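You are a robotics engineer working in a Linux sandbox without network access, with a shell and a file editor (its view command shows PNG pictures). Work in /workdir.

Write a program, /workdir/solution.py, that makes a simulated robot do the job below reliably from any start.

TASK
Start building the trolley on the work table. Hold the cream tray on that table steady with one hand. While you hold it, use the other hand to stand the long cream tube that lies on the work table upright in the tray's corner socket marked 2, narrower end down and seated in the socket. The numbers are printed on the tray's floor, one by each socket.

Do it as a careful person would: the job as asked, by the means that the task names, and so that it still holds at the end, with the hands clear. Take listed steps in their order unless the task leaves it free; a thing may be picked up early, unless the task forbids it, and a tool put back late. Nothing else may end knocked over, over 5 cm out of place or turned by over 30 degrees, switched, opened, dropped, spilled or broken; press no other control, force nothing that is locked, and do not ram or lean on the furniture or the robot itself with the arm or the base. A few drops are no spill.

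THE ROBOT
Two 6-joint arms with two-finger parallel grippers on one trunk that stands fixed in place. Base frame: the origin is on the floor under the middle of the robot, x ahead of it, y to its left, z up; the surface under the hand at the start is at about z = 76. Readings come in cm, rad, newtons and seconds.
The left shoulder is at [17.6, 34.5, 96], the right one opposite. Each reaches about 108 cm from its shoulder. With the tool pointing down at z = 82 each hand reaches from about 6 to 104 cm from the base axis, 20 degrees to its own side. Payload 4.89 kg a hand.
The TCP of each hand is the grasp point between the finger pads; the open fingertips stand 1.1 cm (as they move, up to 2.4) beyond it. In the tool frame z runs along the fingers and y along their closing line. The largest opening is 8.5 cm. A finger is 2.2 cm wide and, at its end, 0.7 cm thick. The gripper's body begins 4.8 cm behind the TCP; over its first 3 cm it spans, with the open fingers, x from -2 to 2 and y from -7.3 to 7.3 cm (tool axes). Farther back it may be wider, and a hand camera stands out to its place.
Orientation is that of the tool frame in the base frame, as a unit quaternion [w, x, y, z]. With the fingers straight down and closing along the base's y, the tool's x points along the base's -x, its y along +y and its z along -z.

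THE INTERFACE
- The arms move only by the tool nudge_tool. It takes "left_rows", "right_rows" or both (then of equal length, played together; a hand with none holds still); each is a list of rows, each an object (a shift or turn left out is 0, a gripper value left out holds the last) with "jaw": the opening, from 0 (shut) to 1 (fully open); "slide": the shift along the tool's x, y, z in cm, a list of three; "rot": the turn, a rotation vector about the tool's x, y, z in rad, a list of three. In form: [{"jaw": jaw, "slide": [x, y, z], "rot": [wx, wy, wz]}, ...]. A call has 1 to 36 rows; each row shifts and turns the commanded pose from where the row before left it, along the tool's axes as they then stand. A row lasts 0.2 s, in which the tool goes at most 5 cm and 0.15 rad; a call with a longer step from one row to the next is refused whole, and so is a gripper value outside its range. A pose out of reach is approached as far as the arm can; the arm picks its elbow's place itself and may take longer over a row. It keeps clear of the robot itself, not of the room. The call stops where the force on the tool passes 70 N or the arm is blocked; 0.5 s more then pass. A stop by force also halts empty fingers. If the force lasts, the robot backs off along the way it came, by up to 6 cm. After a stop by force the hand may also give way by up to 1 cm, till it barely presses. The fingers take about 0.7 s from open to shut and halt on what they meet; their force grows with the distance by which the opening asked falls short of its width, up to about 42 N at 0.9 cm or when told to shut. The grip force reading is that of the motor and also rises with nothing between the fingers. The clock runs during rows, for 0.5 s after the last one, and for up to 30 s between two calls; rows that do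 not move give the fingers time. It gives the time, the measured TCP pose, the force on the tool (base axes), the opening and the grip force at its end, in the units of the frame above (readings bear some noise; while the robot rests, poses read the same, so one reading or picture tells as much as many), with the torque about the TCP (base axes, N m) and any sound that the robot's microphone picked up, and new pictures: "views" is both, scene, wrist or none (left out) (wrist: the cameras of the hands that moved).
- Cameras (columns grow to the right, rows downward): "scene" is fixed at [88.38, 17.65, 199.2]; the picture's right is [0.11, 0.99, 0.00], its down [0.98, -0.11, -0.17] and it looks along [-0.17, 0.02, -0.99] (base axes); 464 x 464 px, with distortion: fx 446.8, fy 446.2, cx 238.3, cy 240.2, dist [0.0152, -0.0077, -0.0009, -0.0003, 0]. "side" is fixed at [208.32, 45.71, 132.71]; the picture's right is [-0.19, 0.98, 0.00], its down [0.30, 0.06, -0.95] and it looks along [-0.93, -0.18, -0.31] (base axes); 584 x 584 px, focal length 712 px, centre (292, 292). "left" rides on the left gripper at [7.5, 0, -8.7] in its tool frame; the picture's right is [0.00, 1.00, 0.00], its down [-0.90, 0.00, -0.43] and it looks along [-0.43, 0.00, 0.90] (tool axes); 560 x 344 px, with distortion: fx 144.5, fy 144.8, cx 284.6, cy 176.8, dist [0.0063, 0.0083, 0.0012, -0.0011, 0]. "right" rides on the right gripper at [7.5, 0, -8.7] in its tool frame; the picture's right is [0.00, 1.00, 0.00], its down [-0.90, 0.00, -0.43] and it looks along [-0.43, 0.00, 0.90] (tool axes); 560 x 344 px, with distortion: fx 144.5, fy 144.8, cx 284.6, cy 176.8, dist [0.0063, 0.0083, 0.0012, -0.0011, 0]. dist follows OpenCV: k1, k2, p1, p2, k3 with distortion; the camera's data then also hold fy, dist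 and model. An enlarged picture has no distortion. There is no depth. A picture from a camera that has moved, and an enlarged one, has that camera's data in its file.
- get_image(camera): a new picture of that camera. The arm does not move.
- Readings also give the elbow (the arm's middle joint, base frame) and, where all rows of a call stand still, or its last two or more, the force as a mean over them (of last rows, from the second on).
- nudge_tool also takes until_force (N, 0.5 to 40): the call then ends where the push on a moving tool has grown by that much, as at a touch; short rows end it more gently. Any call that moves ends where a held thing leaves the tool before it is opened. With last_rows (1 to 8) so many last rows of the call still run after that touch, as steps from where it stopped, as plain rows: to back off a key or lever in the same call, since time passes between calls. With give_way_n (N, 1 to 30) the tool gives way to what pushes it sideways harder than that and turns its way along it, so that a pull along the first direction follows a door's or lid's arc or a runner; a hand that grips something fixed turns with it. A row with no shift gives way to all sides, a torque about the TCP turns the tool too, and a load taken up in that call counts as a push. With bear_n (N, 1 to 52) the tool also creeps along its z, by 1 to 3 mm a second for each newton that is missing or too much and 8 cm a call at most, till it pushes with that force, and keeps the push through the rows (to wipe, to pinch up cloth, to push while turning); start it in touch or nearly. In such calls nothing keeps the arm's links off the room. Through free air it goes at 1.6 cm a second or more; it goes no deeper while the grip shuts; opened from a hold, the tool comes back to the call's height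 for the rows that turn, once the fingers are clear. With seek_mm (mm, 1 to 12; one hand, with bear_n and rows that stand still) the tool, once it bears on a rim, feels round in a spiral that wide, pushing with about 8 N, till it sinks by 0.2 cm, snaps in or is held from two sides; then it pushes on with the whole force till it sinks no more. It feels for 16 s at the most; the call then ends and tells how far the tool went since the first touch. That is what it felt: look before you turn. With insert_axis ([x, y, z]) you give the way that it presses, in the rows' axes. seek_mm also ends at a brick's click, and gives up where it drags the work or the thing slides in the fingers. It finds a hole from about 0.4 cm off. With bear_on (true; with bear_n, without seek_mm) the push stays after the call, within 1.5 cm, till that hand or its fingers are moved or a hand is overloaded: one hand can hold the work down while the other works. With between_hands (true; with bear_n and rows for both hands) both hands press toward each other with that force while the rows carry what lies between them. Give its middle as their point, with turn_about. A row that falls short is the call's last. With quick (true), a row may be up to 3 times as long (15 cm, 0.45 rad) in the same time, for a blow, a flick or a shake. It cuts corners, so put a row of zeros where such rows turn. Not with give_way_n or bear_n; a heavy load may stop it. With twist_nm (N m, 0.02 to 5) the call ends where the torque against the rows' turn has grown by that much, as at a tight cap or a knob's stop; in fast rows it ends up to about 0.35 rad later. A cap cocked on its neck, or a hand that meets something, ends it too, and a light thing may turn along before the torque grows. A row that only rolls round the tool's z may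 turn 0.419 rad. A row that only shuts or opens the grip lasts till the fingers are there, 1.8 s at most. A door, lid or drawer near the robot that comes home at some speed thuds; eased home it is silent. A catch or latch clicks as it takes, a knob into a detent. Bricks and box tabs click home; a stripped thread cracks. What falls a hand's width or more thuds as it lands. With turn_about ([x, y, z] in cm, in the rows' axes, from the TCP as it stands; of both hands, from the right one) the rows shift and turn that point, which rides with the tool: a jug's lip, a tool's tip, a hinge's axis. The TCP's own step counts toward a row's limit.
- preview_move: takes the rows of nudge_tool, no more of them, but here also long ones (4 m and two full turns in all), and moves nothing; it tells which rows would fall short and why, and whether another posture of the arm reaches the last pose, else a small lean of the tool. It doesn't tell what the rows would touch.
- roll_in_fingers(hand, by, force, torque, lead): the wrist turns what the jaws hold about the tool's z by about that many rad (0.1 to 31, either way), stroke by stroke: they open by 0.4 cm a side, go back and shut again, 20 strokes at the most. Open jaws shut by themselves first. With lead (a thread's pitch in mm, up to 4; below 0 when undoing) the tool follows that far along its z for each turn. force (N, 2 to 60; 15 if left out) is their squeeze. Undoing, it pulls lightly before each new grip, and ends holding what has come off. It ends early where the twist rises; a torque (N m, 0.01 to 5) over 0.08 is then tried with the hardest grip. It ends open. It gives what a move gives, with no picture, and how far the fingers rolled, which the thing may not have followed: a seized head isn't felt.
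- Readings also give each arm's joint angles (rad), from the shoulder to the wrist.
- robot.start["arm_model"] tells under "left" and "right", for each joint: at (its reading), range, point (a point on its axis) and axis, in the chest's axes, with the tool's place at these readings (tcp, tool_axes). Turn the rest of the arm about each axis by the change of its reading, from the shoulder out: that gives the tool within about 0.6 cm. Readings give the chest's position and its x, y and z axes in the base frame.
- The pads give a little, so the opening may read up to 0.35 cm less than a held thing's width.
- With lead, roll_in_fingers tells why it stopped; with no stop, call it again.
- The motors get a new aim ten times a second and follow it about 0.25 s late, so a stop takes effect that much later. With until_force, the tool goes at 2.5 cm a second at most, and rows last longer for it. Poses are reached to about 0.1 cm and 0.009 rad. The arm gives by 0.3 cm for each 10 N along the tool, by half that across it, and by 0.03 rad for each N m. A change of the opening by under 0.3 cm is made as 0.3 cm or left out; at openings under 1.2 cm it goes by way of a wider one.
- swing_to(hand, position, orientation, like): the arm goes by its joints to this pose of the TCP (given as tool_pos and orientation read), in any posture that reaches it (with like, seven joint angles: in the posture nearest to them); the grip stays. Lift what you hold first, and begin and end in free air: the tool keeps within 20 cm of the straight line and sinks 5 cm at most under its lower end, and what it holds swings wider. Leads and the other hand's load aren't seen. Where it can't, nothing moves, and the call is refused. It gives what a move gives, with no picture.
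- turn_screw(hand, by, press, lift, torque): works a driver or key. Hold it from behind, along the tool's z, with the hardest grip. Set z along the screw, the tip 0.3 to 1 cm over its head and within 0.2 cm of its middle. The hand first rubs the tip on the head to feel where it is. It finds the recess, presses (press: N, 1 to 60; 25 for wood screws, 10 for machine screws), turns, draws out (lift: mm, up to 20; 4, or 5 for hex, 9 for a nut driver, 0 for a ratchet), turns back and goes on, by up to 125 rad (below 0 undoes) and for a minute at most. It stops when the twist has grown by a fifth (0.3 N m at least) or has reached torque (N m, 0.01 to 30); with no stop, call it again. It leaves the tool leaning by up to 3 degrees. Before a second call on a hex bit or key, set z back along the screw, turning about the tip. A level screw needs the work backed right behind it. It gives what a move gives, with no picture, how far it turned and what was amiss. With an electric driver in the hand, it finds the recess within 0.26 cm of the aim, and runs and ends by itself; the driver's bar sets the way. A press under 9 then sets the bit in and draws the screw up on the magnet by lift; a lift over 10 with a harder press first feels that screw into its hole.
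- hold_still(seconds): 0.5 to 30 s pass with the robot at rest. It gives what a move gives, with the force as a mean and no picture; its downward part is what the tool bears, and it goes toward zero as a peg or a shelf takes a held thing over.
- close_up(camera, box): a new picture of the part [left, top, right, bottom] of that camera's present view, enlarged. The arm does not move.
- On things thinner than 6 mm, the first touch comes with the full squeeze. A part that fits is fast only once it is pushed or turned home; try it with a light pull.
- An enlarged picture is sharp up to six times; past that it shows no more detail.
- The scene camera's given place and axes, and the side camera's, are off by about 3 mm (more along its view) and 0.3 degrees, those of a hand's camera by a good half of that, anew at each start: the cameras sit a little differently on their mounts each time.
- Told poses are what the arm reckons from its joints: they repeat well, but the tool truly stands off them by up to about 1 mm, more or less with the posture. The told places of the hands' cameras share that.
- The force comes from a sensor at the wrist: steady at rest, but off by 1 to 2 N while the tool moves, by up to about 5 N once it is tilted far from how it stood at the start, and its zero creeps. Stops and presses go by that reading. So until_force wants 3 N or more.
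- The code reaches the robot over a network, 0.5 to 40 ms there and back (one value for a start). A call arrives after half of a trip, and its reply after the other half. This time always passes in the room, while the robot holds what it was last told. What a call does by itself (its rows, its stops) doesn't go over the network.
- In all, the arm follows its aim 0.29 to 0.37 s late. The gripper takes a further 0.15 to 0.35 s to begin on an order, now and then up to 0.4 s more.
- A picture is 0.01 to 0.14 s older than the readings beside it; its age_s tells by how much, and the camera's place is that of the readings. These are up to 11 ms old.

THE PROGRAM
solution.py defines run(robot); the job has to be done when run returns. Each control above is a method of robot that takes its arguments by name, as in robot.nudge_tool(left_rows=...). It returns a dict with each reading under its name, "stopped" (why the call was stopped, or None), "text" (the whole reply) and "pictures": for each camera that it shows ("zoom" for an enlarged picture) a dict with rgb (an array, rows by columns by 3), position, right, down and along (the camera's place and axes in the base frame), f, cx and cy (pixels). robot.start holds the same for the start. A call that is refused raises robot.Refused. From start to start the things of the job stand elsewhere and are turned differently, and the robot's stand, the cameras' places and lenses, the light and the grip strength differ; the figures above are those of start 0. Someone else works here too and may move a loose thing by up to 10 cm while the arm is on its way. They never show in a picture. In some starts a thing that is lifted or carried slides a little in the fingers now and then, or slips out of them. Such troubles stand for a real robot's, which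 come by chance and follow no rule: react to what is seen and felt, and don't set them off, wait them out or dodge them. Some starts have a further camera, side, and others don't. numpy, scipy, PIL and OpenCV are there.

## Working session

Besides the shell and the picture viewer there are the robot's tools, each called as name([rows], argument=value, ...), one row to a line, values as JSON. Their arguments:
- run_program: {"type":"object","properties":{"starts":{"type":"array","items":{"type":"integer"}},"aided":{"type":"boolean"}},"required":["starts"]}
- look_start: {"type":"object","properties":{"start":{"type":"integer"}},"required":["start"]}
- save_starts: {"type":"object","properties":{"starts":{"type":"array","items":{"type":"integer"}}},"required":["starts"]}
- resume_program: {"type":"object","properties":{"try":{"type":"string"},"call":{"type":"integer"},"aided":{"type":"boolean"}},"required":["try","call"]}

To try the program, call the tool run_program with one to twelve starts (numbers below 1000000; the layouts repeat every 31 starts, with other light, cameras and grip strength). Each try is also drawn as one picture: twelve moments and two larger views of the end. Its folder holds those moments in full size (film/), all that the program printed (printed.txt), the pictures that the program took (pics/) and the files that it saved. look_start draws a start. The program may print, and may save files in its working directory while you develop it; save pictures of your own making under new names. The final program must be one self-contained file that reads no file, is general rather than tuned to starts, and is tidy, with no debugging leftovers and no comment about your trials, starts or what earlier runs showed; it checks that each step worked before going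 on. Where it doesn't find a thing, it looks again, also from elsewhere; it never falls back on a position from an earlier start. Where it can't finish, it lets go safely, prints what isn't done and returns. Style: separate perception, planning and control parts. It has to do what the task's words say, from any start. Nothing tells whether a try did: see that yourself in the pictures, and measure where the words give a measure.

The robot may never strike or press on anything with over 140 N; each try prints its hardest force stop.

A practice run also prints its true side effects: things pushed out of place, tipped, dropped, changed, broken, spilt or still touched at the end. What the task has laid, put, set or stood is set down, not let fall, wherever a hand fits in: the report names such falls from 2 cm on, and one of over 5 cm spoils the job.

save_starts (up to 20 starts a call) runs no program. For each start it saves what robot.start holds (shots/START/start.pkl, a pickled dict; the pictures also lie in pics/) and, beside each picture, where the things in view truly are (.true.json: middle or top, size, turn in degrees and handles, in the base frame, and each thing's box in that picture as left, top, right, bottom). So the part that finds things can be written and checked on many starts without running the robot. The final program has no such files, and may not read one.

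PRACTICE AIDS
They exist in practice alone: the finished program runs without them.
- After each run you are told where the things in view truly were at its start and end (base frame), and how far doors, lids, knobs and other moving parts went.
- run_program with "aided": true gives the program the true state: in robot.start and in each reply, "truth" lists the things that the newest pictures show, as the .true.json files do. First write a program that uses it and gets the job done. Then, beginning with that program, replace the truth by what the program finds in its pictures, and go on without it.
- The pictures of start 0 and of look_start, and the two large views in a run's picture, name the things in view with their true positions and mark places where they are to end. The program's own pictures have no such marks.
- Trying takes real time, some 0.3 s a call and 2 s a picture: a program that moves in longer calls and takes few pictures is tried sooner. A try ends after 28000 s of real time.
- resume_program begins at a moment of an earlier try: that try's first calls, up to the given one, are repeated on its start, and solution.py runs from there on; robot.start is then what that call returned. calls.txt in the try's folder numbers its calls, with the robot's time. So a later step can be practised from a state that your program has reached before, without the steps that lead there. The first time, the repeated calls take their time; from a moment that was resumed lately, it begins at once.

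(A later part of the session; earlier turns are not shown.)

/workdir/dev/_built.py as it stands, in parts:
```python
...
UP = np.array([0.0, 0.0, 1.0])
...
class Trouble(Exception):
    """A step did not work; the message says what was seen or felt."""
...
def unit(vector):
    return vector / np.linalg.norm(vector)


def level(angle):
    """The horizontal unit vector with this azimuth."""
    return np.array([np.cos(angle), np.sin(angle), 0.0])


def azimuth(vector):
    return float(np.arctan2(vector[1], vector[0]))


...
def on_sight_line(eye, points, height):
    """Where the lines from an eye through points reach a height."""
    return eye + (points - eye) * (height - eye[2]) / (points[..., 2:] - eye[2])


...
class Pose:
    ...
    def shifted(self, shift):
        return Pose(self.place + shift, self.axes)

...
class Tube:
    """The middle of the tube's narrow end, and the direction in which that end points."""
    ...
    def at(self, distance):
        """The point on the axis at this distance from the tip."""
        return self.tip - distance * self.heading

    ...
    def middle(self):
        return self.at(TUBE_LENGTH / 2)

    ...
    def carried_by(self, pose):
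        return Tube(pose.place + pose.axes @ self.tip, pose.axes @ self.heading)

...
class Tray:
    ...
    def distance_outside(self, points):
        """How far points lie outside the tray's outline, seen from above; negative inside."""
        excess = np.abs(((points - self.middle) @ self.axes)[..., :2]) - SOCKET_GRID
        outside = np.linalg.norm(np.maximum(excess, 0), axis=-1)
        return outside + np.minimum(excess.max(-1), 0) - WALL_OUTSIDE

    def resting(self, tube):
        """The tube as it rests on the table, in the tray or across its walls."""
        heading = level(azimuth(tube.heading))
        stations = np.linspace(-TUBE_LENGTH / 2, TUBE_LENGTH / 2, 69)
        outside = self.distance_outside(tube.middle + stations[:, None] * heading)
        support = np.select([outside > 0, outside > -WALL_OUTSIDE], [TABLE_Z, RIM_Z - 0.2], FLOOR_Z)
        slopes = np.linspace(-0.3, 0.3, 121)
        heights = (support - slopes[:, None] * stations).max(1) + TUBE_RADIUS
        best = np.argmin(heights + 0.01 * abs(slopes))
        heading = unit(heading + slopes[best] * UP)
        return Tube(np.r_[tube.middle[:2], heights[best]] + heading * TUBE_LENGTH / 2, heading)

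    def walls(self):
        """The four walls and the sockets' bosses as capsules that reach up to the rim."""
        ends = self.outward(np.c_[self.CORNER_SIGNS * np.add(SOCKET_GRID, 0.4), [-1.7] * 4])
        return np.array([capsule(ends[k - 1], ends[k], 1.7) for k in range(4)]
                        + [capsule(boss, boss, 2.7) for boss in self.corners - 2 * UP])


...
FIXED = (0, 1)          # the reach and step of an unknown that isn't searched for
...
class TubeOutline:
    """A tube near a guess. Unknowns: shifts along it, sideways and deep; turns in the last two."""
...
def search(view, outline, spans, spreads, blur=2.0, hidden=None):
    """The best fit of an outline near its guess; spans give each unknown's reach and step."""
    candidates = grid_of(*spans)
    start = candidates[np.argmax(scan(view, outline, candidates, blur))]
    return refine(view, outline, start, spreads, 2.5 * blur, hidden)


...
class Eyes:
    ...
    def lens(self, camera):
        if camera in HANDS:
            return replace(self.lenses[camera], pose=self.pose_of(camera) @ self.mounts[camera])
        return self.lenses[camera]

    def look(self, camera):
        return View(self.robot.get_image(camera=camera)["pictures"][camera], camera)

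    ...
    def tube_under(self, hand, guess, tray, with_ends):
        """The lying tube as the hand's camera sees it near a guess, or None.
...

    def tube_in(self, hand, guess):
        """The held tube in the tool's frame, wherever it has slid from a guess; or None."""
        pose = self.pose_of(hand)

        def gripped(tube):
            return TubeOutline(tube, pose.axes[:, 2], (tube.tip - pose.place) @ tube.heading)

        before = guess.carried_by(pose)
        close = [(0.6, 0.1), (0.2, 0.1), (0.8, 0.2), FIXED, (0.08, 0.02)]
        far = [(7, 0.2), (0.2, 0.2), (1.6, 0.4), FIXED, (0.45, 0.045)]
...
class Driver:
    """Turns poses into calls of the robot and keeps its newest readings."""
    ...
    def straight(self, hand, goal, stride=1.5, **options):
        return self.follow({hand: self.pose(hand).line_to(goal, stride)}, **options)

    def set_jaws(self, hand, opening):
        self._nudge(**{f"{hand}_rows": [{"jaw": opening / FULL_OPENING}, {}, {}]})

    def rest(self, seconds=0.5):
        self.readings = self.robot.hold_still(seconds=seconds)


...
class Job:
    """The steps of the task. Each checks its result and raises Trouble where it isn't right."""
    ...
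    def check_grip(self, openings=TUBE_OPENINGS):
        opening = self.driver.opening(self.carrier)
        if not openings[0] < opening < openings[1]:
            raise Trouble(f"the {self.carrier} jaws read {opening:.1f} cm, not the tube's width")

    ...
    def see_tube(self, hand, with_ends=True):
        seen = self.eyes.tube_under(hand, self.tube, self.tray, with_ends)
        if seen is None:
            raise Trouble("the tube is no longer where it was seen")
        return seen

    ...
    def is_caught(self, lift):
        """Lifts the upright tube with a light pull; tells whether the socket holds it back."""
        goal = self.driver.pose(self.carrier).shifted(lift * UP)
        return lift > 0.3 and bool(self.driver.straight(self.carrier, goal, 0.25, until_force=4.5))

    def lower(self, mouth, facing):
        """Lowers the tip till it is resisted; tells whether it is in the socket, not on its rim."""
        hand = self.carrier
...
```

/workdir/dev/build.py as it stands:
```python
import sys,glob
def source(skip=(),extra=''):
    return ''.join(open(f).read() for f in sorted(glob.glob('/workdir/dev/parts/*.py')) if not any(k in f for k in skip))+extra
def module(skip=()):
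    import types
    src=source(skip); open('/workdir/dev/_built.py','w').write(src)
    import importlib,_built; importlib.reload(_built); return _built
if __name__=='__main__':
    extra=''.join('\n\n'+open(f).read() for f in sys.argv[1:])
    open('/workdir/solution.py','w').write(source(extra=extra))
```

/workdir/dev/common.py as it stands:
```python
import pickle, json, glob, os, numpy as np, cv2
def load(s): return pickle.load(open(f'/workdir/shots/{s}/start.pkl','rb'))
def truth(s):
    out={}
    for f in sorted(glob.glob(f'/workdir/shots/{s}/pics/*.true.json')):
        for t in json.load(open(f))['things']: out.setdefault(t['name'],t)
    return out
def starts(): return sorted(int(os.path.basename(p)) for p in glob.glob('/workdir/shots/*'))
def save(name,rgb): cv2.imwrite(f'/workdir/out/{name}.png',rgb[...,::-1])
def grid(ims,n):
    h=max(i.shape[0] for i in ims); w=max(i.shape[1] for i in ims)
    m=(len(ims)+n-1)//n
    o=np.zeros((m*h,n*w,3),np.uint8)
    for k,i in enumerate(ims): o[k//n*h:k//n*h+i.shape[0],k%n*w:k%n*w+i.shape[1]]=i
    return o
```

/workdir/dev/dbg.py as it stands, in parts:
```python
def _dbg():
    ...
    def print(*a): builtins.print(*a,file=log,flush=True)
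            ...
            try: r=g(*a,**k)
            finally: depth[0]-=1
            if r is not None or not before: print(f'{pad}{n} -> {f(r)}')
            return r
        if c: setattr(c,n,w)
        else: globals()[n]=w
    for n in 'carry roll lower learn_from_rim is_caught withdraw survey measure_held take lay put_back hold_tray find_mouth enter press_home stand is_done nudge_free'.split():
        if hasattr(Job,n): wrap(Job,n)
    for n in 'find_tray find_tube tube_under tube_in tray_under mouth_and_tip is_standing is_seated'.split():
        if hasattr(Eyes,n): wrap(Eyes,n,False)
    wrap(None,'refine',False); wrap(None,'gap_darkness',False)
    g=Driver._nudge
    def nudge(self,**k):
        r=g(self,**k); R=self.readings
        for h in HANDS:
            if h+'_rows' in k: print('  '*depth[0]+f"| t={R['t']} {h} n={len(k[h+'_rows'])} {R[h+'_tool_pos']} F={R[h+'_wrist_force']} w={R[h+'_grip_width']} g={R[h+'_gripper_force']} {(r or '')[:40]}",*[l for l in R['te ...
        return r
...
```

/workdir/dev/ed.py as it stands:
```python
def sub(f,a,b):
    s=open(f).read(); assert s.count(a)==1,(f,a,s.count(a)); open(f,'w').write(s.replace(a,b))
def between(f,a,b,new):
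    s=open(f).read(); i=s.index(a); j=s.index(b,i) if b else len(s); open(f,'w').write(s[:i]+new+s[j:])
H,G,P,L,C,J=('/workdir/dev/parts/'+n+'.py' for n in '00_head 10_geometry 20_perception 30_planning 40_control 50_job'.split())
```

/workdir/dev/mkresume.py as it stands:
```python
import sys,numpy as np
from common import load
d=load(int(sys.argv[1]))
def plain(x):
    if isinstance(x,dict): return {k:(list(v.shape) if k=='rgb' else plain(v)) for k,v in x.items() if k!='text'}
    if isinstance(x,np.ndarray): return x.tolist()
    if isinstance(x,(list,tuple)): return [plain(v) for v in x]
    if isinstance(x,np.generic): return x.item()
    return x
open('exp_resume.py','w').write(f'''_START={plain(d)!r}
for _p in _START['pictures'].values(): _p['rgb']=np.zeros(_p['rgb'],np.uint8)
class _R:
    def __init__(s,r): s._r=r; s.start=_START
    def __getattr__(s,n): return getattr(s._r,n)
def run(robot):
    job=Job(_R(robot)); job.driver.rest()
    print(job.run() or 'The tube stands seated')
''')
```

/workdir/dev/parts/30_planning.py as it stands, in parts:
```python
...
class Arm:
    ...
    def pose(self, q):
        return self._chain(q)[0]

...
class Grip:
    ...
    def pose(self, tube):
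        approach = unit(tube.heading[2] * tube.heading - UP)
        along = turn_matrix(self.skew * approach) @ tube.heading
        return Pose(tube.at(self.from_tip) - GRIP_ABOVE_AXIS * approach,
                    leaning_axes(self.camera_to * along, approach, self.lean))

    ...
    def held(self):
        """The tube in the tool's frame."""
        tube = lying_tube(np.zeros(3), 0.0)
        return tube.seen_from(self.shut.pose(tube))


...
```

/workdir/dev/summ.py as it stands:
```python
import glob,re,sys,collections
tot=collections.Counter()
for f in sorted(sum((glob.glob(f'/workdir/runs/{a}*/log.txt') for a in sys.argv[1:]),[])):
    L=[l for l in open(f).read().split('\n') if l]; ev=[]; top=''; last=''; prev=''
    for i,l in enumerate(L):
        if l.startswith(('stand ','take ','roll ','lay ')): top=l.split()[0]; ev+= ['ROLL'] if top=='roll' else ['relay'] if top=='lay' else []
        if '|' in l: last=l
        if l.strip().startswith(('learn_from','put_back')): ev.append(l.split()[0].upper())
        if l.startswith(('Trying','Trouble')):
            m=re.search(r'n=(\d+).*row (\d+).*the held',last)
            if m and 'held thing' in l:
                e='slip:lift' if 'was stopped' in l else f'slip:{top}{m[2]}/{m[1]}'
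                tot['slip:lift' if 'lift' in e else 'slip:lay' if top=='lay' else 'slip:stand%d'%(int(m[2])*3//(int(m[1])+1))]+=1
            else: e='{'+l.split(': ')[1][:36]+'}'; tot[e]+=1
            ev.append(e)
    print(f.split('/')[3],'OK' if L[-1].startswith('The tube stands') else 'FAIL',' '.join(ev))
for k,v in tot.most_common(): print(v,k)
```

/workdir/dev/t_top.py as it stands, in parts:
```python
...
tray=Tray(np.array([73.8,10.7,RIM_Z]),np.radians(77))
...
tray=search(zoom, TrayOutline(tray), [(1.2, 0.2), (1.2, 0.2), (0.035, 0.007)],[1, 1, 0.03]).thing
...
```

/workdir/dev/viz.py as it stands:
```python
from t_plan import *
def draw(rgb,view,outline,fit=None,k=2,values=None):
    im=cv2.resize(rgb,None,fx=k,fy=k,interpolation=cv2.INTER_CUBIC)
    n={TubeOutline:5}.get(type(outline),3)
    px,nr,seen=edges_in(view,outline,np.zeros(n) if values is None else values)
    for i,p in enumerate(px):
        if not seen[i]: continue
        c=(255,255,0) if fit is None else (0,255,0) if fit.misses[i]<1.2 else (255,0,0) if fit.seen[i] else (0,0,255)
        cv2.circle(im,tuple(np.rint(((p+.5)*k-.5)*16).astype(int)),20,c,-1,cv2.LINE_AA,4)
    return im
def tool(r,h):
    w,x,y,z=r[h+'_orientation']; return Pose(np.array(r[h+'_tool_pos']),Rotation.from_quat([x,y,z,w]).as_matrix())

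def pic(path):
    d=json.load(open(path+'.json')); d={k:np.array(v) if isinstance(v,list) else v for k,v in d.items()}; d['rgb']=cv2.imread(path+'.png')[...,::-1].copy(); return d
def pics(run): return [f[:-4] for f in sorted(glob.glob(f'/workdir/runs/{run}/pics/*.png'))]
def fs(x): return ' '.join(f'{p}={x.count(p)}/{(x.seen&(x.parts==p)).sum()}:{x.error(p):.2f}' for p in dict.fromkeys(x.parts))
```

View /workdir/runs/058_start500/film.png

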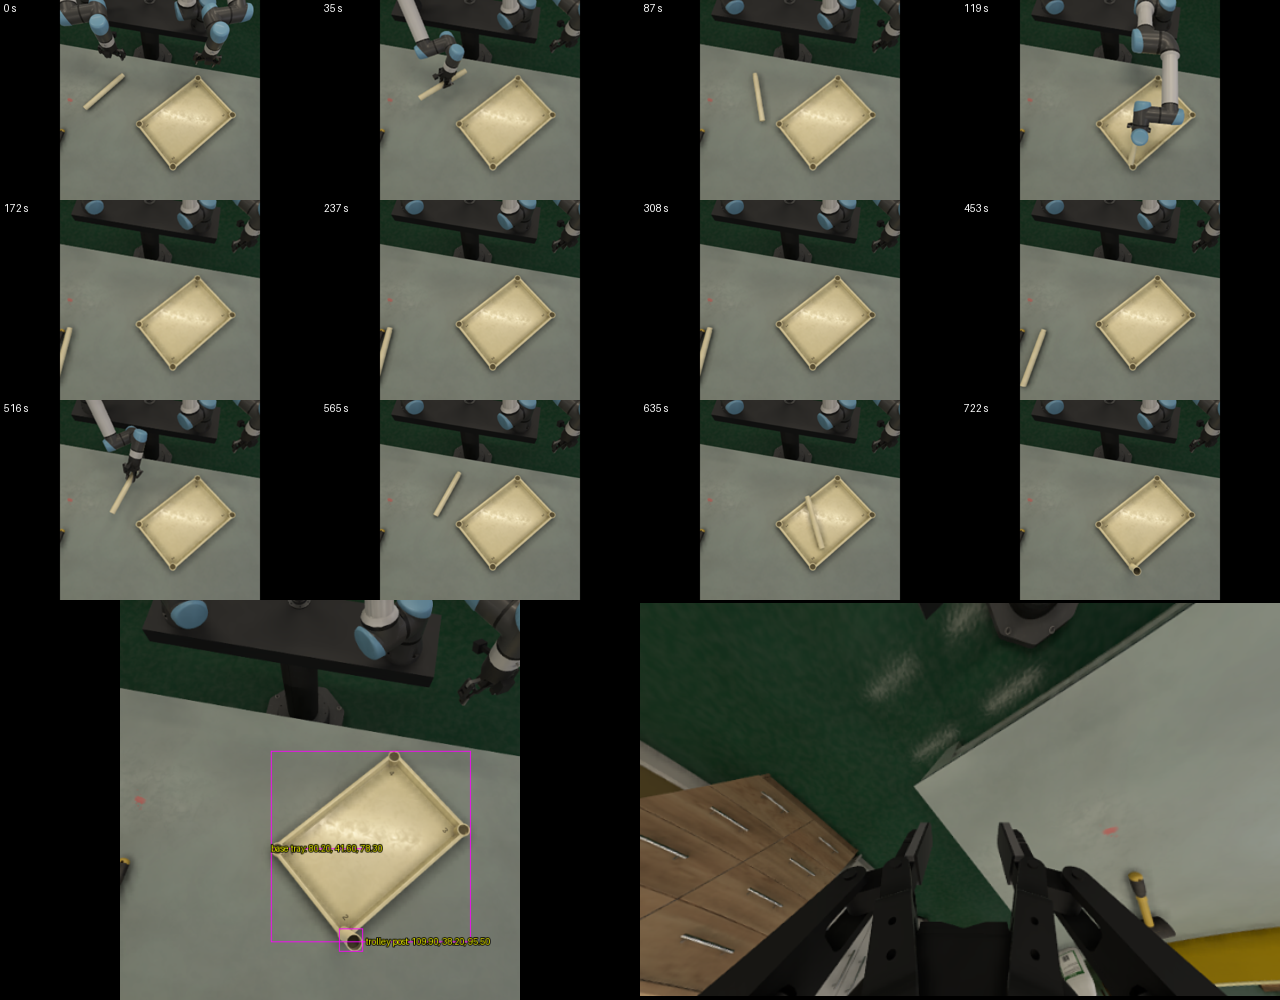

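```bash
cd /workdir/dev; cp -r parts parts_058; python - <<'EOF'
from ed import *
sub(G,'''        """The tube as it rests on the table, in the tray or across its walls."""
''','''        """The tube as it rests on the table, in the tray or across its walls.

        With its middle near a wall it may lean either way or be balanced; its own slope decides.
        """
''')
sub(G,'''        best = np.argmin(heights + 0.01 * abs(slopes))
''','''        stable = [np.argmin(heights + off_centre * slopes + 0.01 * abs(slopes))
                  for off_centre in np.linspace(-1, 1, 5)]
        best = min(stable, key=lambda k: abs(slopes[k] - tube.heading[2]))
''')
sub(P,'''    def tube_in(self, hand, guess):
''','''    def tilted_under(self, hand, guess):
        """A guess from the fixed camera, tilted along its sight lines to suit the hand's view."""
        outline = TubeOutline(guess, guess.middle - self.lens("scene").pose.place)
        return search(self.look(hand), outline,
                      [(1.8, 0.3), (1.8, 0.3), (2, 1), FIXED, (0.48, 0.03)],
                      [1, 1, 1, 0.03, 0.05], 1.3).thing

    def tube_in(self, hand, guess):
''')
sub(J,'''        seen = self.eyes.tube_under(hand, self.tube, self.tray, with_ends)
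        if seen is None:
''','''        """Measures the tube under a hand. On the tray, it may slope otherwise than was thought."""
        seen = self.eyes.tube_under(hand, self.tube, self.tray, with_ends)
        if seen is None and with_ends and self.tray.distance_outside(self.tube.middle) < 8:
            tilted = self.eyes.tilted_under(hand, self.tube)
            seen = self.eyes.tube_under(hand, tilted, self.tray, with_ends)
        if seen is None:
''')
sub(J,'''        goal = self.driver.pose(self.carrier).shifted(lift * UP)
        return lift > 0.3 and bool(self.driver.straight(self.carrier, goal, 0.25, until_force=4.5))
''','''        goal = self.driver.pose(self.carrier).shifted(lift * UP)
        stopped = lift > 0.3 and self.driver.straight(self.carrier, goal, 0.25, until_force=4.5)
        self.check_grip()
        return bool(stopped)
''')
EOF
sed -i "s/tube_under tube_in/tube_under tilted_under tube_in/" dbg.py; awk 'length>100 {print FILENAME": "FNR": "length}' parts/*.py; grep -n ' 23[0-9]\.\| 24[0-9]\.' /workdir/runs/058_start433/calls.txt | cut -c1-120 | head -20; head -5 /workdir/runs/058_start433/calls.txt | cut -c1-160; cat exp11.py; cat t_wall.py | head -40
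```

```text
115:115 230.1 s nudge_tool
116:116 231.3 s nudge_tool
117:117 233.1 s nudge_tool
118:118 233.9 s nudge_tool
119:119 238.2 s nudge_tool
120:120 238.2 s get_image
121:121 238.9 s close_up
122:122 241.3 s close_up
123:123 244.1 s nudge_tool
124:124 248.5 s nudge_tool
125:125 248.5 s close_up
1 2.3 s nudge_tool
2 6.1 s nudge_tool
3 6.1 s get_image
4 7.0 s close_up
5 10.3 s close_up
def run(robot):
    import builtins
    job=Job(robot); d=job.driver; P=job.planner
    rng=np.random.default_rng(int(abs(robot.start['pictures']['scene']['position'][0])*1000))
    def true_tube():
        for t in robot.get_image(camera='scene')['truth']:
            if t['name']=='trolley post': return t
    out=open('drops.txt','w'); n=0
    for _ in range(22):
        if n>=9: break
        try:
            job.withdraw(); job.survey()
        except DeadEnd: break
        except Trouble: continue
        try:
            tray=job.tray
            th=rng.choice([90,90,80,60,30,10]); off=rng.uniform(0,1)*(17*np.sin(np.radians(th))+1)
            opts=[]
            for axis,sign in itertools.product((0,1),(1,-1)):
                nrm=sign*tray.axes[:,axis]; al=tray.axes[:,1-axis]
                if nrm[1]>-0.6: continue
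                for s,flip,side in itertools.product((-6,0,6),(0,np.pi),(1,-1)):
                    mid=tray.middle+nrm*(SOCKET_GRID[axis]+WALL_MIDDLE+off)+al*s
                    t=lying_tube(mid,azimuth(al)+side*np.radians(th)+flip); t=Tube(t.tip+9*UP,t.heading)
                    for hand in HANDS:
                        for g in (STANDING_GRIP,Grip(22.,GRIP_LEAN,-1),Grip(17.,GRIP_LEAN,-1),Grip(17.,GRIP_LEAN,1)):
                            c=P.grip_cost(hand,g,job.tube,tray); q=P.arms[hand].joints(g.pose(t))
                            if c is not None and q is not None: opts.append((c+P.arms[hand].strain(q)+abs(s)/10+abs(abs(g.from_tip-17)-5)/5+rng.random()*.3,hand,g,t))
            if not opts:
                r=P.relay(job.tube,tray,job.room,'right')
                if r: job.take(r[0],r[1]); job.lay(r[2])
                continue
            _,hand,g,t=min(opts,key=by_cost)
            job.take(hand,g); job.travel(hand,g.pose(t)); d.set_jaws(hand,6.0); job.carrier=None; d.rest(4); job.withdraw()
            tt=true_tube(); n+=1
            c=np.array(tt['centre']) if tt else np.zeros(3)
            builtins.print(f'DROP {th} off {off:.1f} moved {level_distance(c,t.middle):.1f} z {c[2]:.1f} outside {tray.distance_outside(c):.1f}',file=out,flush=True)
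            if c[2]<70: break
        except Trouble as e: print('Trouble',e)
    with contextlib.suppress(Trouble): job.withdraw()
from viz import *
import re
def cases():
  for run in sorted(glob.glob('/workdir/runs/0[12]*')):
    name=os.path.basename(run); s=int(name.split('start')[1]) if 'start' in name else None
    if name[:3] not in ('015','020','021','022','023','024'): continue
    ps=[x for x in pics(name)[4:] if x.endswith(('left','right'))]
    tray,_=true_things(truth(s%31))
    for p in ps:
        d=pic(p); h=p.split('_')[-1]; v=View(d,h)
        if v.eye[2]>103 or v.eye[2]<90: continue
        across=level(azimuth(v.lens.pose.axes[:,0]))
        loc=(v.eye-tray.middle)@tray.axes; ax=np.argmax(abs(across@tray.axes))
        if abs(across@tray.axes).max()<0.97 or abs(abs(loc[ax])-SOCKET_GRID[ax])>5: continue
        yield name,p,d,v,tray,ax,np.sign(loc[ax])
        break
if __name__=='__main__':
  for name,p,d,v,tray,ax,sg in cases():
    n=tray.axes[:,ax]*sg; t=tray.axes[:,1-ax]; out=name
    for side,label in ((1,'near'),(-1,'far')):
        # where the colour edge lies, on the plane RIM_Z-0.7
        offs=np.arange(-1,5,0.02); st=np.linspace(-.8,.8,60)*SOCKET_GRID[1-ax]
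        P=tray.middle-0.7*UP+side*n*(SOCKET_GRID[ax]+offs)[:,None,None]+st[None,:,None]*t
        px,seen=v.lens.project(P); ok=seen.all(0)
        if ok.sum()<4: out+=f' {label} ----        '; continue
        c=v.sample(px); w=np.median((c[...,1]/c[...,0])[:,ok],1); g=ndimage.gaussian_filter1d(w,4,order=1)
        el=np.degrees(np.arctan2(v.eye[2]-RIM_Z,(SOCKET_GRID[ax]+1-side*n@(v.eye-tray.middle))))
        out+=f' {label} {offs[g.argmin()]:.2f} el {el:4.0f}'
    print(out)
```

save_starts(starts=[433])

```text
shots/433: start.pkl, pics/000_scene.true.json, pics/000_right.true.json, pics/000_left.true.json, pics/000_side.true.json
```

```bash
cd /workdir/dev; python mkresume.py 433; cat > exp12.py <<'EOF'
_ris=resting_in_sight
def resting_in_sight(tray,seen,eye):
    t=_ris(tray,seen,eye)
    if abs(tray.distance_outside(t.middle))<2.5:
        h=unit(level(azimuth(t.heading))-0.229*UP)
        a,b=(on_sight_line(eye,t.at(e),t.middle[2]+(17-e)*h[2]) for e in (0,34))
        t=Tube((a+b+34*unit(a-b))/2,unit(a-b))
    return t
EOF
python build.py exp12.py dbg.py exp_resume.py
```

```text
(no output)
```

resume_program(try="058_start433", call=119)

```text
start 433: the program ran to its end; ended at 320 s after 41 calls; force stops 0; side effects: none; picture: runs/060_start433/film.png
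truly, at the start (base frame, cm): base tray middle [84.8, 27.1, 78.3], turned 135.0 degrees; trolley post middle [75.2, -20.1, 77.7], turned -124.0 degrees; base tray socket number 2 top [90.7, 56.5, 78.5], turned 135.0 degrees
truly, at the end (base frame, cm): base tray middle [84.8, 27.1, 78.3], turned 135.0 degrees; trolley post middle [90.6, 56.5, 95.5], turned 163.0 degrees; base tray socket number 2 top [90.6, 56.5, 78.5], turned 135.0 degrees
```

```bash
cd /workdir/dev; head -48 /workdir/runs/060_start433/log.txt | cut -c1-190; python build.py dbg.py exp_resume.py
```

```text
withdraw 
survey 
  # pic 1 scene f=373
    # pic 2 scene f=776
    refine -> Fit(Tray([84.6  26.59],135.5,s=[90.36 55.98]) ring=70/80:0.63 wall=98/128:0.61)
  find_tray -> Tray([84.6  26.59],135.5,s=[90.36 55.98])
    # pic 3 scene f=1342
    refine -> Fit(Tube([73.92 22.21 76.79],[ 0.602  0.755 -0.26 ]) body=75/88:0.56 spigot=4/12:1.50 collar=0/12:2.00 tip=11/11:0.19 butt=2/11:1.74)
    refine -> Fit(Tube([73.92 22.21 76.78],[ 0.603  0.755 -0.258]) body=75/88:0.56 spigot=4/12:1.50 collar=0/12:2.00 tip=11/11:0.20 butt=3/11:1.54)
    refine -> Fit(Tube([75.23 21.9  80.8 ],[ 0.678  0.735 -0.024]) body=81/88:0.29 spigot=1/12:1.88 collar=0/12:2.00 tip=11/11:0.08 butt=10/11:0.43)
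    refine -> Fit(Tube([53.93 -2.81 85.3 ],[-0.604 -0.755  0.257]) body=78/88:0.51 spigot=11/12:0.56 collar=5/12:1.27 tip=9/11:0.73 butt=0/11:2.00)
    refine -> Fit(Tube([52.2  -3.13 81.8 ],[-0.677 -0.735  0.028]) body=84/88:0.25 spigot=12/12:0.09 collar=12/12:0.13 tip=11/11:0.13 butt=11/11:0.20)
    refine -> Fit(Tube([52.22 -3.13 81.84],[-0.677 -0.735  0.027]) body=84/88:0.24 spigot=12/12:0.09 collar=12/12:0.13 tip=11/11:0.12 butt=11/11:0.19)
    refine -> Fit(Tube([75.22 21.9  80.75],[ 0.678  0.735 -0.026]) body=81/88:0.30 spigot=1/12:1.92 collar=0/12:2.00 tip=11/11:0.09 butt=10/11:0.43)
  find_tube -> (Tube([51.47 -2.5  78.62],[-0.713 -0.671 -0.203]), Room)
  withdraw 
stand Roles(left,9,0.54) Grip(12.0,30,1,8.5)
  take left Grip(12.0,30,1,8.5)
    | t=246.2 left n=3 [41.41, 62.05, 107.71] F=[-0.3, 0.3, -0.5] w=8.53 g=0.2 
    | t=250.7 left n=19 [60.07, 5.44, 91.06] F=[-0.5, 0.5, -0.1] w=8.53 g=0.1 
      # pic 4 left f=372
      refine -> Fit(Tube([52.34 -2.23 81.27],[-0.688 -0.709 -0.154]) body=20/26:0.60 spigot=6/12:1.09 collar=0/0:2.00 tip=10/11:0.67 butt=0/0:2.00)
    tube_under -> None
      # pic 5 left f=144
      refine -> Fit(Tube([52.45 -2.18 81.93],[-0.688 -0.726 -0.005]) body=25/25:0.09 spigot=12/12:0.04 collar=0/0:2.00 tip=11/11:0.10 butt=0/0:2.00)
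    tilted_under -> Tube([52.45 -2.18 81.93],[-0.688 -0.726 -0.005])
      # pic 6 left f=367
      refine -> Fit(Tube([52.5  -2.15 82.09],[-0.689 -0.725 -0.004]) body=25/25:0.05 spigot=12/12:0.08 collar=0/0:2.00 tip=11/11:0.11 butt=0/0:2.00)
    tube_under -> Tube([52.5  -2.15 82.06],[-0.689 -0.725  0.   ])
    | t=255.6 left n=10 [60.75, 6.61, 86.64] F=[-0.6, 0.1, 0.7] w=8.53 g=0.1 
      # pic 7 left f=312
      refine -> Fit(Tube([52.48 -2.15 82.08],[-0.689 -0.725 -0.   ]) body=24/24:0.06 spigot=12/12:0.13 collar=0/0:2.00 tip=11/11:0.14 butt=0/0:2.00)
    tube_under -> Tube([52.48 -2.15 82.06],[-0.689 -0.725  0.   ])
    | t=258.5 left n=8 [60.83, 6.52, 82.93] F=[-0.5, 0.5, 1.0] w=8.53 g=0.0 
      # pic 8 left f=277
      refine -> Fit(Tube([52.46 -2.13 82.13],[-0.689 -0.725  0.001]) body=24/24:0.07 spigot=12/12:0.13 collar=0/0:2.00 tip=11/11:0.18 butt=0/0:2.00)
    tube_under -> Tube([52.46 -2.13 82.06],[-0.689 -0.725  0.   ])
    | t=260.6 left n=3 [60.82, 6.51, 82.95] F=[-0.7, 0.7, 1.1] w=3.43 g=38.7 
    | t=262.6 left n=7 [60.76, 6.48, 91.93] F=[-0.8, 0.9, -0.1] w=3.43 g=39.2 
  measure_held 
      # pic 9 left f=315
      refine -> Fit(Tube([52.29 -2.07 91.12],[-0.695 -0.719  0.009]) body=24/24:0.12 spigot=12/12:0.21 collar=0/0:2.00 tip=11/11:0.21 butt=0/0:2.00)
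    tube_in -> Tube([10.    0.27  6.73],[0.87  0.01  0.494])
  carry Pose([84.22 36.37 88.49],z=[-0.33 -0.06 -0.94])
    | t=266.6 left n=15 [84.31, 36.4, 88.55] F=[-0.3, 0.1, -0.9] w=3.43 g=38.8 
  | t=270.5 left n=16 [77.71, 35.25, 95.58] F=[-2.7, -2.0, -2.4] w=3.43 g=39.0 
  | t=272.7 left n=8 [87.8, 46.78, 95.99] F=[-3.6, -2.7, -2.2] w=3.43 g=38.4 
  measure_held 
```

resume_program(try="058_start433", call=119)

```text
start 433: the program ran to its end; ended at 322 s after 43 calls; force stops 0; side effects: none; picture: runs/061_start433/film.png
truly, at the start (base frame, cm): base tray middle [84.8, 27.1, 78.3], turned 135.0 degrees; trolley post middle [75.2, -20.1, 77.7], turned -124.0 degrees; base tray socket number 2 top [90.7, 56.5, 78.5], turned 135.0 degrees
truly, at the end (base frame, cm): base tray middle [84.8, 27.1, 78.3], turned 135.0 degrees; trolley post middle [90.6, 56.5, 95.5], turned 162.0 degrees; base tray socket number 2 top [90.6, 56.5, 78.5], turned 135.0 degrees
```

```bash
cd /workdir/dev; cat > exp13.py <<'EOF'
_follow=Driver.follow
def run(robot):
    job=Job(robot); left=[3]
    rng=np.random.default_rng(int(abs(robot.start['pictures']['scene']['position'][0])*1000))
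    def follow(self,paths,**o):
        if job.carrier in paths and not o and left[0]:
            poses=paths[job.carrier]
            out=np.array([job.tray.distance_outside(job.held.carried_by(p).middle) for p in poses])
            if out[0]*out[-1]<0 and np.ptp(out)>8:
                want=rng.choice([rng.uniform(-2.5,1),rng.uniform(-6,14)])
                k=int(np.argmin(abs(out-want))); left[0]-=1
                _follow(self,{job.carrier:poses[:k+1]}); self.set_jaws(job.carrier,5.5)
                t=job.held.carried_by(poses[k]); job.carrier=None; self.rest(2)
                print(f'STAGED out={out[k]:.1f} at {np.round(t.middle,1)} h={np.round(t.heading,2)}')
                raise Trouble('staged drop')
        return _follow(self,paths,**o)
    Driver.follow=follow
    print(job.run() or 'The tube stands seated')
EOF
python build.py dbg.py exp13.py
```

```text
(no output)
```

run_program(starts=[403,404,405,406,407,408,409,410,411,412,413,414], aided=true)

```text
start 403: the program ran to its end; ended at 467 s after 223 calls; force stops 0; side effects: none; picture: runs/062_start403/film.png
truly, at the start (base frame, cm): base tray middle [93.0, 37.2, 78.3], turned -6.0 degrees; trolley post middle [70.2, -15.1, 77.7], turned -124.0 degrees; base tray socket number 2 top [106.8, 10.6, 78.5], turned -6.0 degrees
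truly, at the end (base frame, cm): base tray middle [93.1, 37.1, 78.3], turned -5.0 degrees; trolley post middle [107.1, 10.6, 95.5], turned 107.0 degrees; base tray socket number 2 top [107.1, 10.6, 78.5], turned -5.0 degrees
STAGED out=0.0 at [81.2 11.6 91. ] h=[ 0.1   0.93 -0.34]
STAGED out=-0.8 at [81.3 12.4 85.2] h=[ 0.1   0.99 -0.  ]
STAGED out=8.6 at [80.7  3.1 85.3] h=[0.1  0.99 0.  ]

start 404: the program ran to its end; ended at 385 s after 176 calls; force stops 0; side effects: none; picture: runs/062_start404/film.png
truly, at the start (base frame, cm): base tray middle [80.2, 36.0, 78.3], turned 20.0 degrees; trolley post middle [75.2, -15.1, 77.7], turned -124.0 degrees; base tray socket number 2 top [104.4, 18.3, 78.5], turned 20.0 degrees
truly, at the end (base frame, cm): base tray middle [80.0, 35.6, 78.3], turned 20.0 degrees; trolley post middle [104.1, 17.9, 95.5], turned 32.0 degrees; base tray socket number 2 top [104.1, 17.9, 78.5], turned 20.0 degrees
STAGED out=-0.8 at [69.5 13.9 85.3] h=[ 0.94  0.34 -0.  ]
STAGED out=-2.4 at [71.  14.4 85.3] h=[ 0.94  0.34 -0.  ]

start 405: the program ran to its end; ended at 283 s after 129 calls; force stops 0; side effects: none; picture: runs/062_start405/film.png
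truly, at the start (base frame, cm): base tray middle [79.3, 32.5, 78.3], turned 163.0 degrees; trolley post middle [80.2, -20.1, 77.7], turned -124.0 degrees; base tray socket number 2 top [70.7, 61.2, 78.5], turned 163.0 degrees
truly, at the end (base frame, cm): base tray middle [79.2, 32.4, 78.3], turned 163.0 degrees; trolley post middle [70.6, 61.0, 95.5], turned 117.0 degrees; base tray socket number 2 top [70.6, 61.0, 78.5], turned 163.0 degrees
STAGED out=0.1 at [68.6  8.4 85.3] h=[-0.29 -0.96 -0.  ]

start 406: the program ran to its end; ended at 382 s after 188 calls; force stops 0; side effects: none; picture: runs/062_start406/film.png
truly, at the start (base frame, cm): base tray middle [87.2, 34.8, 78.3], turned 159.0 degrees; trolley post middle [75.2, -10.1, 77.7], turned -124.0 degrees; base tray socket number 2 top [80.7, 64.0, 78.5], turned 159.0 degrees
truly, at the end (base frame, cm): base tray middle [87.0, 34.6, 78.3], turned 159.0 degrees; trolley post middle [80.4, 63.8, 95.5], turned 7.0 degrees; base tray socket number 2 top [80.4, 63.8, 78.5], turned 159.0 degrees
STAGED out=8.1 at [70.9  4.  85.2] h=[-0.35 -0.94  0.  ]
STAGED out=8.2 at [70.9  3.9 85.2] h=[-0.35 -0.94  0.  ]
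STAGED out=0.4 at [73.6 11.2 85.2] h=[-0.35 -0.94  0.  ]

start 407: the program ran to its end; ended at 262 s after 117 calls; force stops 0; side effects: none; picture: runs/062_start407/film.png
truly, at the start (base frame, cm): base tray middle [79.9, 42.0, 78.3], turned 50.0 degrees; trolley post middle [70.2, -15.1, 77.7], turned -124.0 degrees; base tray socket number 2 top [109.6, 38.3, 78.5], turned 50.0 degrees
truly, at the end (base frame, cm): base tray middle [79.9, 41.9, 78.3], turned 50.0 degrees; trolley post middle [109.7, 38.3, 95.5], turned 25.0 degrees; base tray socket number 2 top [109.7, 38.3, 78.5], turned 50.0 degrees
STAGED out=-2.7 at [70.3 29.9 85.2] h=[-0.65 -0.76  0.  ]

start 408: the program ran to its end; ended at 582 s after 281 calls; force stops 0; side effects: none; picture: runs/062_start408/film.png
truly, at the start (base frame, cm): base tray middle [75.4, 25.1, 78.3], turned -2.0 degrees; trolley post middle [60.2, -20.1, 77.7], turned -124.0 degrees; base tray socket number 2 top [91.2, -0.4, 78.5], turned -2.0 degrees
truly, at the end (base frame, cm): base tray middle [75.2, 25.0, 78.3], turned -2.0 degrees; trolley post middle [90.8, -0.5, 95.5], turned 56.0 degrees; base tray socket number 2 top [90.8, -0.5, 78.5], turned -2.0 degrees
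STAGED out=10.8 at [ 74.1 -12.2  85.2] h=[0.04 1.   0.  ]
STAGED out=0.1 at [74.5 -1.5 85.3] h=[ 0.04  1.   -0.  ]
STAGED out=-5.6 at [74.6  4.3 85.3] h=[0.04 1.   0.  ]

start 409: the program ran to its end; ended at 171 s after 77 calls; force stops 0; side effects: none; picture: runs/062_start409/film.png
truly, at the start (base frame, cm): base tray middle [79.3, 36.5, 78.3], turned 41.0 degrees; trolley post middle [75.2, -15.1, 77.7], turned -124.0 degrees; base tray socket number 2 top [108.2, 28.6, 78.5], turned 41.0 degrees
truly, at the end (base frame, cm): base tray middle [79.4, 36.3, 78.3], turned 42.0 degrees; trolley post middle [108.3, 28.5, 95.5], turned 13.0 degrees; base tray socket number 2 top [108.3, 28.5, 78.5], turned 42.0 degrees
STAGED out=-2.6 at [68.6 25.9 85.3] h=[-0.75 -0.66 -0.  ]

start 410: the program ran to its end; ended at 241 s after 109 calls; force stops 0; side effects: none; picture: runs/062_start410/film.png
truly, at the start (base frame, cm): base tray middle [92.9, 43.5, 78.3], turned -129.0 degrees; trolley post middle [75.2, -10.1, 77.7], turned -124.0 degrees; base tray socket number 2 top [63.1, 46.5, 78.5], turned -129.0 degrees
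truly, at the end (base frame, cm): base tray middle [94.0, 42.7, 78.3], turned -127.0 degrees; trolley post middle [64.1, 44.7, 95.5], turned -30.0 degrees; base tray socket number 2 top [64.1, 44.7, 78.5], turned -127.0 degrees
STAGED out=0.8 at [ 70.8  36.9 100.4] h=[-0.21 -0.18 -0.96]
STAGED out=0.0 at [68.4 39.9 85.3] h=[-0.62 -0.78  0.  ]
STAGED out=-2.6 at [78.1 35.3 85.2] h=[-0.6 -0.8  0. ]

start 411: the program ran to its end; ended at 580 s after 273 calls; force stops 0; side effects: none; picture: runs/062_start411/film.png
truly, at the start (base frame, cm): base tray middle [80.5, 39.8, 78.3], turned 122.0 degrees; trolley post middle [80.2, -15.1, 77.7], turned -124.0 degrees; base tray socket number 2 top [92.8, 67.1, 78.5], turned 122.0 degrees
truly, at the end (base frame, cm): base tray middle [80.4, 39.8, 78.3], turned 122.0 degrees; trolley post middle [92.7, 67.1, 95.5], turned -42.0 degrees; base tray socket number 2 top [92.7, 67.1, 78.5], turned 122.0 degrees
STAGED out=5.4 at [78.7 10.5 94.9] h=[-0.44  0.69 -0.57]
STAGED out=13.5 at [83.1  3.7 95. ] h=[-0.44  0.69 -0.57]
STAGED out=0.0 at [75.8 15.  95.1] h=[-0.44  0.69 -0.57]

start 412: the program ran to its end; ended at 301 s after 134 calls; force stops 0; side effects: post was dropped, not set down; picture: runs/062_start412/film.png
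truly, at the start (base frame, cm): base tray middle [102.5, 20.8, 78.3], turned -113.0 degrees; trolley post middle [75.2, -20.1, 77.7], turned -124.0 degrees; base tray socket number 2 top [73.0, 15.5, 78.5], turned -113.0 degrees
truly, at the end (base frame, cm): base tray middle [102.5, 20.8, 78.3], turned -113.0 degrees; trolley post middle [73.0, 15.5, 95.5], turned 8.0 degrees; base tray socket number 2 top [73.0, 15.5, 78.5], turned -113.0 degrees
STAGED out=11.3 at [74.8  0.4 95.1] h=[-0.33 -0.75 -0.57]
STAGED out=-1.5 at [79.8 12.1 95. ] h=[-0.33 -0.75 -0.57]
STAGED out=1.0 at [73.3 23.8 85.2] h=[ 0.92 -0.4   0.  ]

start 413: the program ran to its end; ended at 168 s after 75 calls; force stops 0; side effects: none; picture: runs/062_start413/film.png
truly, at the start (base frame, cm): base tray middle [66.7, 20.5, 78.3], turned 74.0 degrees; trolley post middle [50.2, -30.1, 77.7], turned -124.0 degrees; base tray socket number 2 top [95.3, 29.3, 78.5], turned 74.0 degrees
truly, at the end (base frame, cm): base tray middle [66.6, 20.3, 78.3], turned 74.0 degrees; trolley post middle [95.3, 29.1, 95.5], turned -23.0 degrees; base tray socket number 2 top [95.3, 29.1, 78.5], turned 74.0 degrees
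STAGED out=-0.0 at [77.9 -1.1 85.3] h=[-0.28 -0.96  0.  ]

start 414: the program ran to its end; ended at 436 s after 207 calls; force stops 0; side effects: none; picture: runs/062_start414/film.png
truly, at the start (base frame, cm): base tray middle [90.3, 41.1, 78.3], turned -47.0 degrees; trolley post middle [75.2, -15.1, 77.7], turned -124.0 degrees; base tray socket number 2 top [83.5, 11.9, 78.5], turned -47.0 degrees
truly, at the end (base frame, cm): base tray middle [90.1, 41.1, 78.3], turned -47.0 degrees; trolley post middle [83.3, 12.0, 95.5], turned 140.0 degrees; base tray socket number 2 top [83.3, 12.0, 78.5], turned -47.0 degrees
STAGED out=-1.5 at [74.8 21.9 95.8] h=[-0.59 -0.54 -0.6 ]
STAGED out=-5.4 at [78.4 23.7 85.3] h=[-0.72 -0.69  0.01]
STAGED out=0.0 at [77.5 16.9 85.3] h=[-0.72 -0.69  0.  ]
```

```bash
cd /workdir/dev; python summ.py 062; grep -c tilted_under /workdir/runs/062*/log.txt; for f in /workdir/runs/062*/log.txt; do echo $f; grep -E 'STAGED|find_tube' $f | cut -c1-100 | grep -A1 STAGED | grep -v '^--'; done
```

```text
062_start403 OK relay slip:lift {staged drop.} {the tube's tip isn't seen from the l} {staged drop.} slip:stand5/5 {staged drop.} slip:lift slip:lift {the tube's tip isn't seen from the l} PUT_BACK
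062_start404 OK slip:lift relay slip:stand20/20 {staged drop.} {staged drop.} {the tube's tip isn't seen from the l} PUT_BACK
062_start405 OK relay slip:lift {staged drop.} slip:stand5/5 slip:lift
062_start406 OK relay {staged drop.} {staged drop.} {staged drop.} slip:lift slip:lift {the tube's tip isn't seen from the l} PUT_BACK LEARN_FROM_RIM
062_start407 OK {the tube is no longer where it was s} relay slip:lift {staged drop.} slip:stand5/11
062_start408 OK {staged drop.} slip:lift {the tube is no longer where it was s} {the tube is no longer where it was s} relay {staged drop.} slip:lift slip:lift {staged drop.} slip:lift slip:lift slip:stand9/23 {the tube's tip isn't seen from the l} PUT_BACK slip:lift
062_start409 OK relay {staged drop.}
062_start410 OK {staged drop.} relay {staged drop.} relay {staged drop.} relay
062_start411 OK slip:lift relay slip:lay11/12 slip:lift relay slip:lift {staged drop.} relay {the left jaws read 0.0 cm, not the t} {staged drop.} relay {staged drop.} slip:stand16/17 slip:lift slip:lift slip:lift
062_start412 OK {staged drop.} {staged drop.} relay {staged drop.} {the tube is no longer where it was s} {the tube's tip isn't seen from the r} PUT_BACK LEARN_FROM_RIM
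062_start413 OK relay {staged drop.}
062_start414 OK {the tube is no longer where it was s} slip:lift {staged drop.} relay {staged drop.} relay {staged drop.} {the tube is no longer where it was s} {the tube is no longer where it was s} relay slip:stand6/13 slip:lift LEARN_FROM_RIM
27 {staged drop.}
23 slip:lift
7 {the tube is no longer where it was s}
5 {the tube's tip isn't seen from the l}
4 slip:stand2
3 slip:stand1
1 slip:lay
1 {the left jaws read 0.0 cm, not the t}
1 {the tube's tip isn't seen from the r}
/workdir/runs/062_start403/log.txt:0
/workdir/runs/062_start404/log.txt:0
/workdir/runs/062_start405/log.txt:0
/workdir/runs/062_start406/log.txt:0
/workdir/runs/062_start407/log.txt:0
/workdir/runs/062_start408/log.txt:0
/workdir/runs/062_start409/log.txt:0
/workdir/runs/062_start410/log.txt:0
/workdir/runs/062_start411/log.txt:0
/workdir/runs/062_start412/log.txt:1
/workdir/runs/062_start413/log.txt:0
/workdir/runs/062_start414/log.txt:2
/workdir/runs/062_start403/log.txt
STAGED out=0.0 at [81.2 11.6 91. ] h=[ 0.1   0.93 -0.34]
  find_tube -> (Tube([81.83 23.41 84.34],[0.108 0.976 0.191]), Room)
STAGED out=-0.8 at [81.3 12.4 85.2] h=[ 0.1   0.99 -0.  ]
  find_tube -> (Tube([81.81 23.21 84.19],[0.109 0.976 0.187]), Room)
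STAGED out=8.6 at [80.7  3.1 85.3] h=[0.1  0.99 0.  ]
  find_tube -> (Tube([84.21 19.11 83.23],[0.109 0.981 0.158]), Room)
/workdir/runs/062_start404/log.txt
STAGED out=-0.8 at [69.5 13.9 85.3] h=[ 0.94  0.34 -0.  ]
  find_tube -> (Tube([79.18 15.47 83.91],[0.972 0.155 0.177]), Room)
STAGED out=-2.4 at [71.  14.4 85.3] h=[ 0.94  0.34 -0.  ]
  find_tube -> None
/workdir/runs/062_start405/log.txt
STAGED out=0.1 at [68.6  8.4 85.3] h=[-0.29 -0.96 -0.  ]
  find_tube -> (Tube([64.86 -5.77 84.82],[-0.296 -0.94   0.172]), Room)
/workdir/runs/062_start406/log.txt
STAGED out=8.1 at [70.9  4.  85.2] h=[-0.35 -0.94  0.  ]
  find_tube -> (Tube([ 64.22 -12.78  77.86],[-0.346 -0.925 -0.158]), Room)
STAGED out=8.2 at [70.9  3.9 85.2] h=[-0.35 -0.94  0.  ]
  find_tube -> (Tube([ 64.1  -12.96  77.8 ],[-0.349 -0.924 -0.158]), Room)
STAGED out=0.4 at [73.6 11.2 85.2] h=[-0.35 -0.94  0.  ]
  find_tube -> (Tube([53.83 -9.51 77.83],[-0.325 -0.933 -0.153]), Room)
/workdir/runs/062_start407/log.txt
STAGED out=-2.7 at [70.3 29.9 85.2] h=[-0.65 -0.76  0.  ]
  find_tube -> (Tube([59.92 17.78 84.5 ],[-0.719 -0.675  0.163]), Room)
/workdir/runs/062_start408/log.txt
STAGED out=10.8 at [ 74.1 -12.2  85.2] h=[0.04 1.   0.  ]
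  find_tube -> (Tube([74.4   4.07 82.86],[0.04  0.988 0.148]), Room)
STAGED out=0.1 at [74.5 -1.5 85.3] h=[ 0.04  1.   -0.  ]
  find_tube -> (Tube([74.62 10.16 84.19],[0.035 0.982 0.187]), Room)
STAGED out=-5.6 at [74.6  4.3 85.3] h=[0.04 1.   0.  ]
  find_tube -> (Tube([77.39 21.42 78.97],[ 0.046  0.989 -0.143]), Room)
/workdir/runs/062_start409/log.txt
STAGED out=-2.6 at [68.6 25.9 85.3] h=[-0.75 -0.66 -0.  ]
  find_tube -> (Tube([57.71 15.07 84.35],[-0.737 -0.657  0.158]), Room)
/workdir/runs/062_start410/log.txt
STAGED out=0.8 at [ 70.8  36.9 100.4] h=[-0.21 -0.18 -0.96]
  find_tube -> (Tube([56.74 36.56 83.65],[-0.715 -0.685  0.139]), Room)
STAGED out=0.0 at [68.4 39.9 85.3] h=[-0.62 -0.78  0.  ]
  find_tube -> (Tube([56.76 27.4  82.06],[-0.618 -0.786  0.   ]), Room)
STAGED out=-2.6 at [78.1 35.3 85.2] h=[-0.6 -0.8  0. ]
  find_tube -> (Tube([68.28 22.87 84.5 ],[-0.583 -0.796  0.163]), Room)
/workdir/runs/062_start411/log.txt
STAGED out=5.4 at [78.7 10.5 94.9] h=[-0.44  0.69 -0.57]
  find_tube -> (Tube([69.67 24.12 84.05],[-0.506  0.843  0.182]), Room)
STAGED out=13.5 at [83.1  3.7 95. ] h=[-0.44  0.69 -0.57]
  find_tube -> (Tube([77.76 11.04 77.76],[-0.539  0.842  0.   ]), Room)
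STAGED out=0.0 at [75.8 15.  95.1] h=[-0.44  0.69 -0.57]
  find_tube -> (Tube([69.4  26.03 84.66],[-0.498  0.844  0.201]), Room)
/workdir/runs/062_start412/log.txt
STAGED out=11.3 at [74.8  0.4 95.1] h=[-0.33 -0.75 -0.57]
  find_tube -> (Tube([ 67.65 -14.15  77.8 ],[-0.405 -0.902 -0.153]), Room)
STAGED out=-1.5 at [79.8 12.1 95. ] h=[-0.33 -0.75 -0.57]
  find_tube -> (Tube([74.61  0.23 83.99],[-0.436 -0.888  0.148]), Room)
STAGED out=1.0 at [73.3 23.8 85.2] h=[ 0.92 -0.4   0.  ]
  find_tube -> (Tube([86.29 15.77 84.99],[ 0.904 -0.371  0.21 ]), Room)
/workdir/runs/062_start413/log.txt
STAGED out=-0.0 at [77.9 -1.1 85.3] h=[-0.28 -0.96  0.  ]
  find_tube -> (Tube([ 73.47 -15.09  84.82],[-0.29  -0.941  0.172]), Room)
/workdir/runs/062_start414/log.txt
STAGED out=-1.5 at [74.8 21.9 95.8] h=[-0.59 -0.54 -0.6 ]
  find_tube -> (Tube([65.55 13.52 83.85],[-0.729 -0.669  0.143]), Room)
STAGED out=-5.4 at [78.4 23.7 85.3] h=[-0.72 -0.69  0.01]
  find_tube -> (Tube([67.77 13.   83.6 ],[-0.711 -0.689  0.139]), Room)
STAGED out=0.0 at [77.5 16.9 85.3] h=[-0.72 -0.69  0.  ]
  find_tube -> (Tube([65.7   5.29 82.06],[-0.72  -0.693  0.   ]), Room)
```

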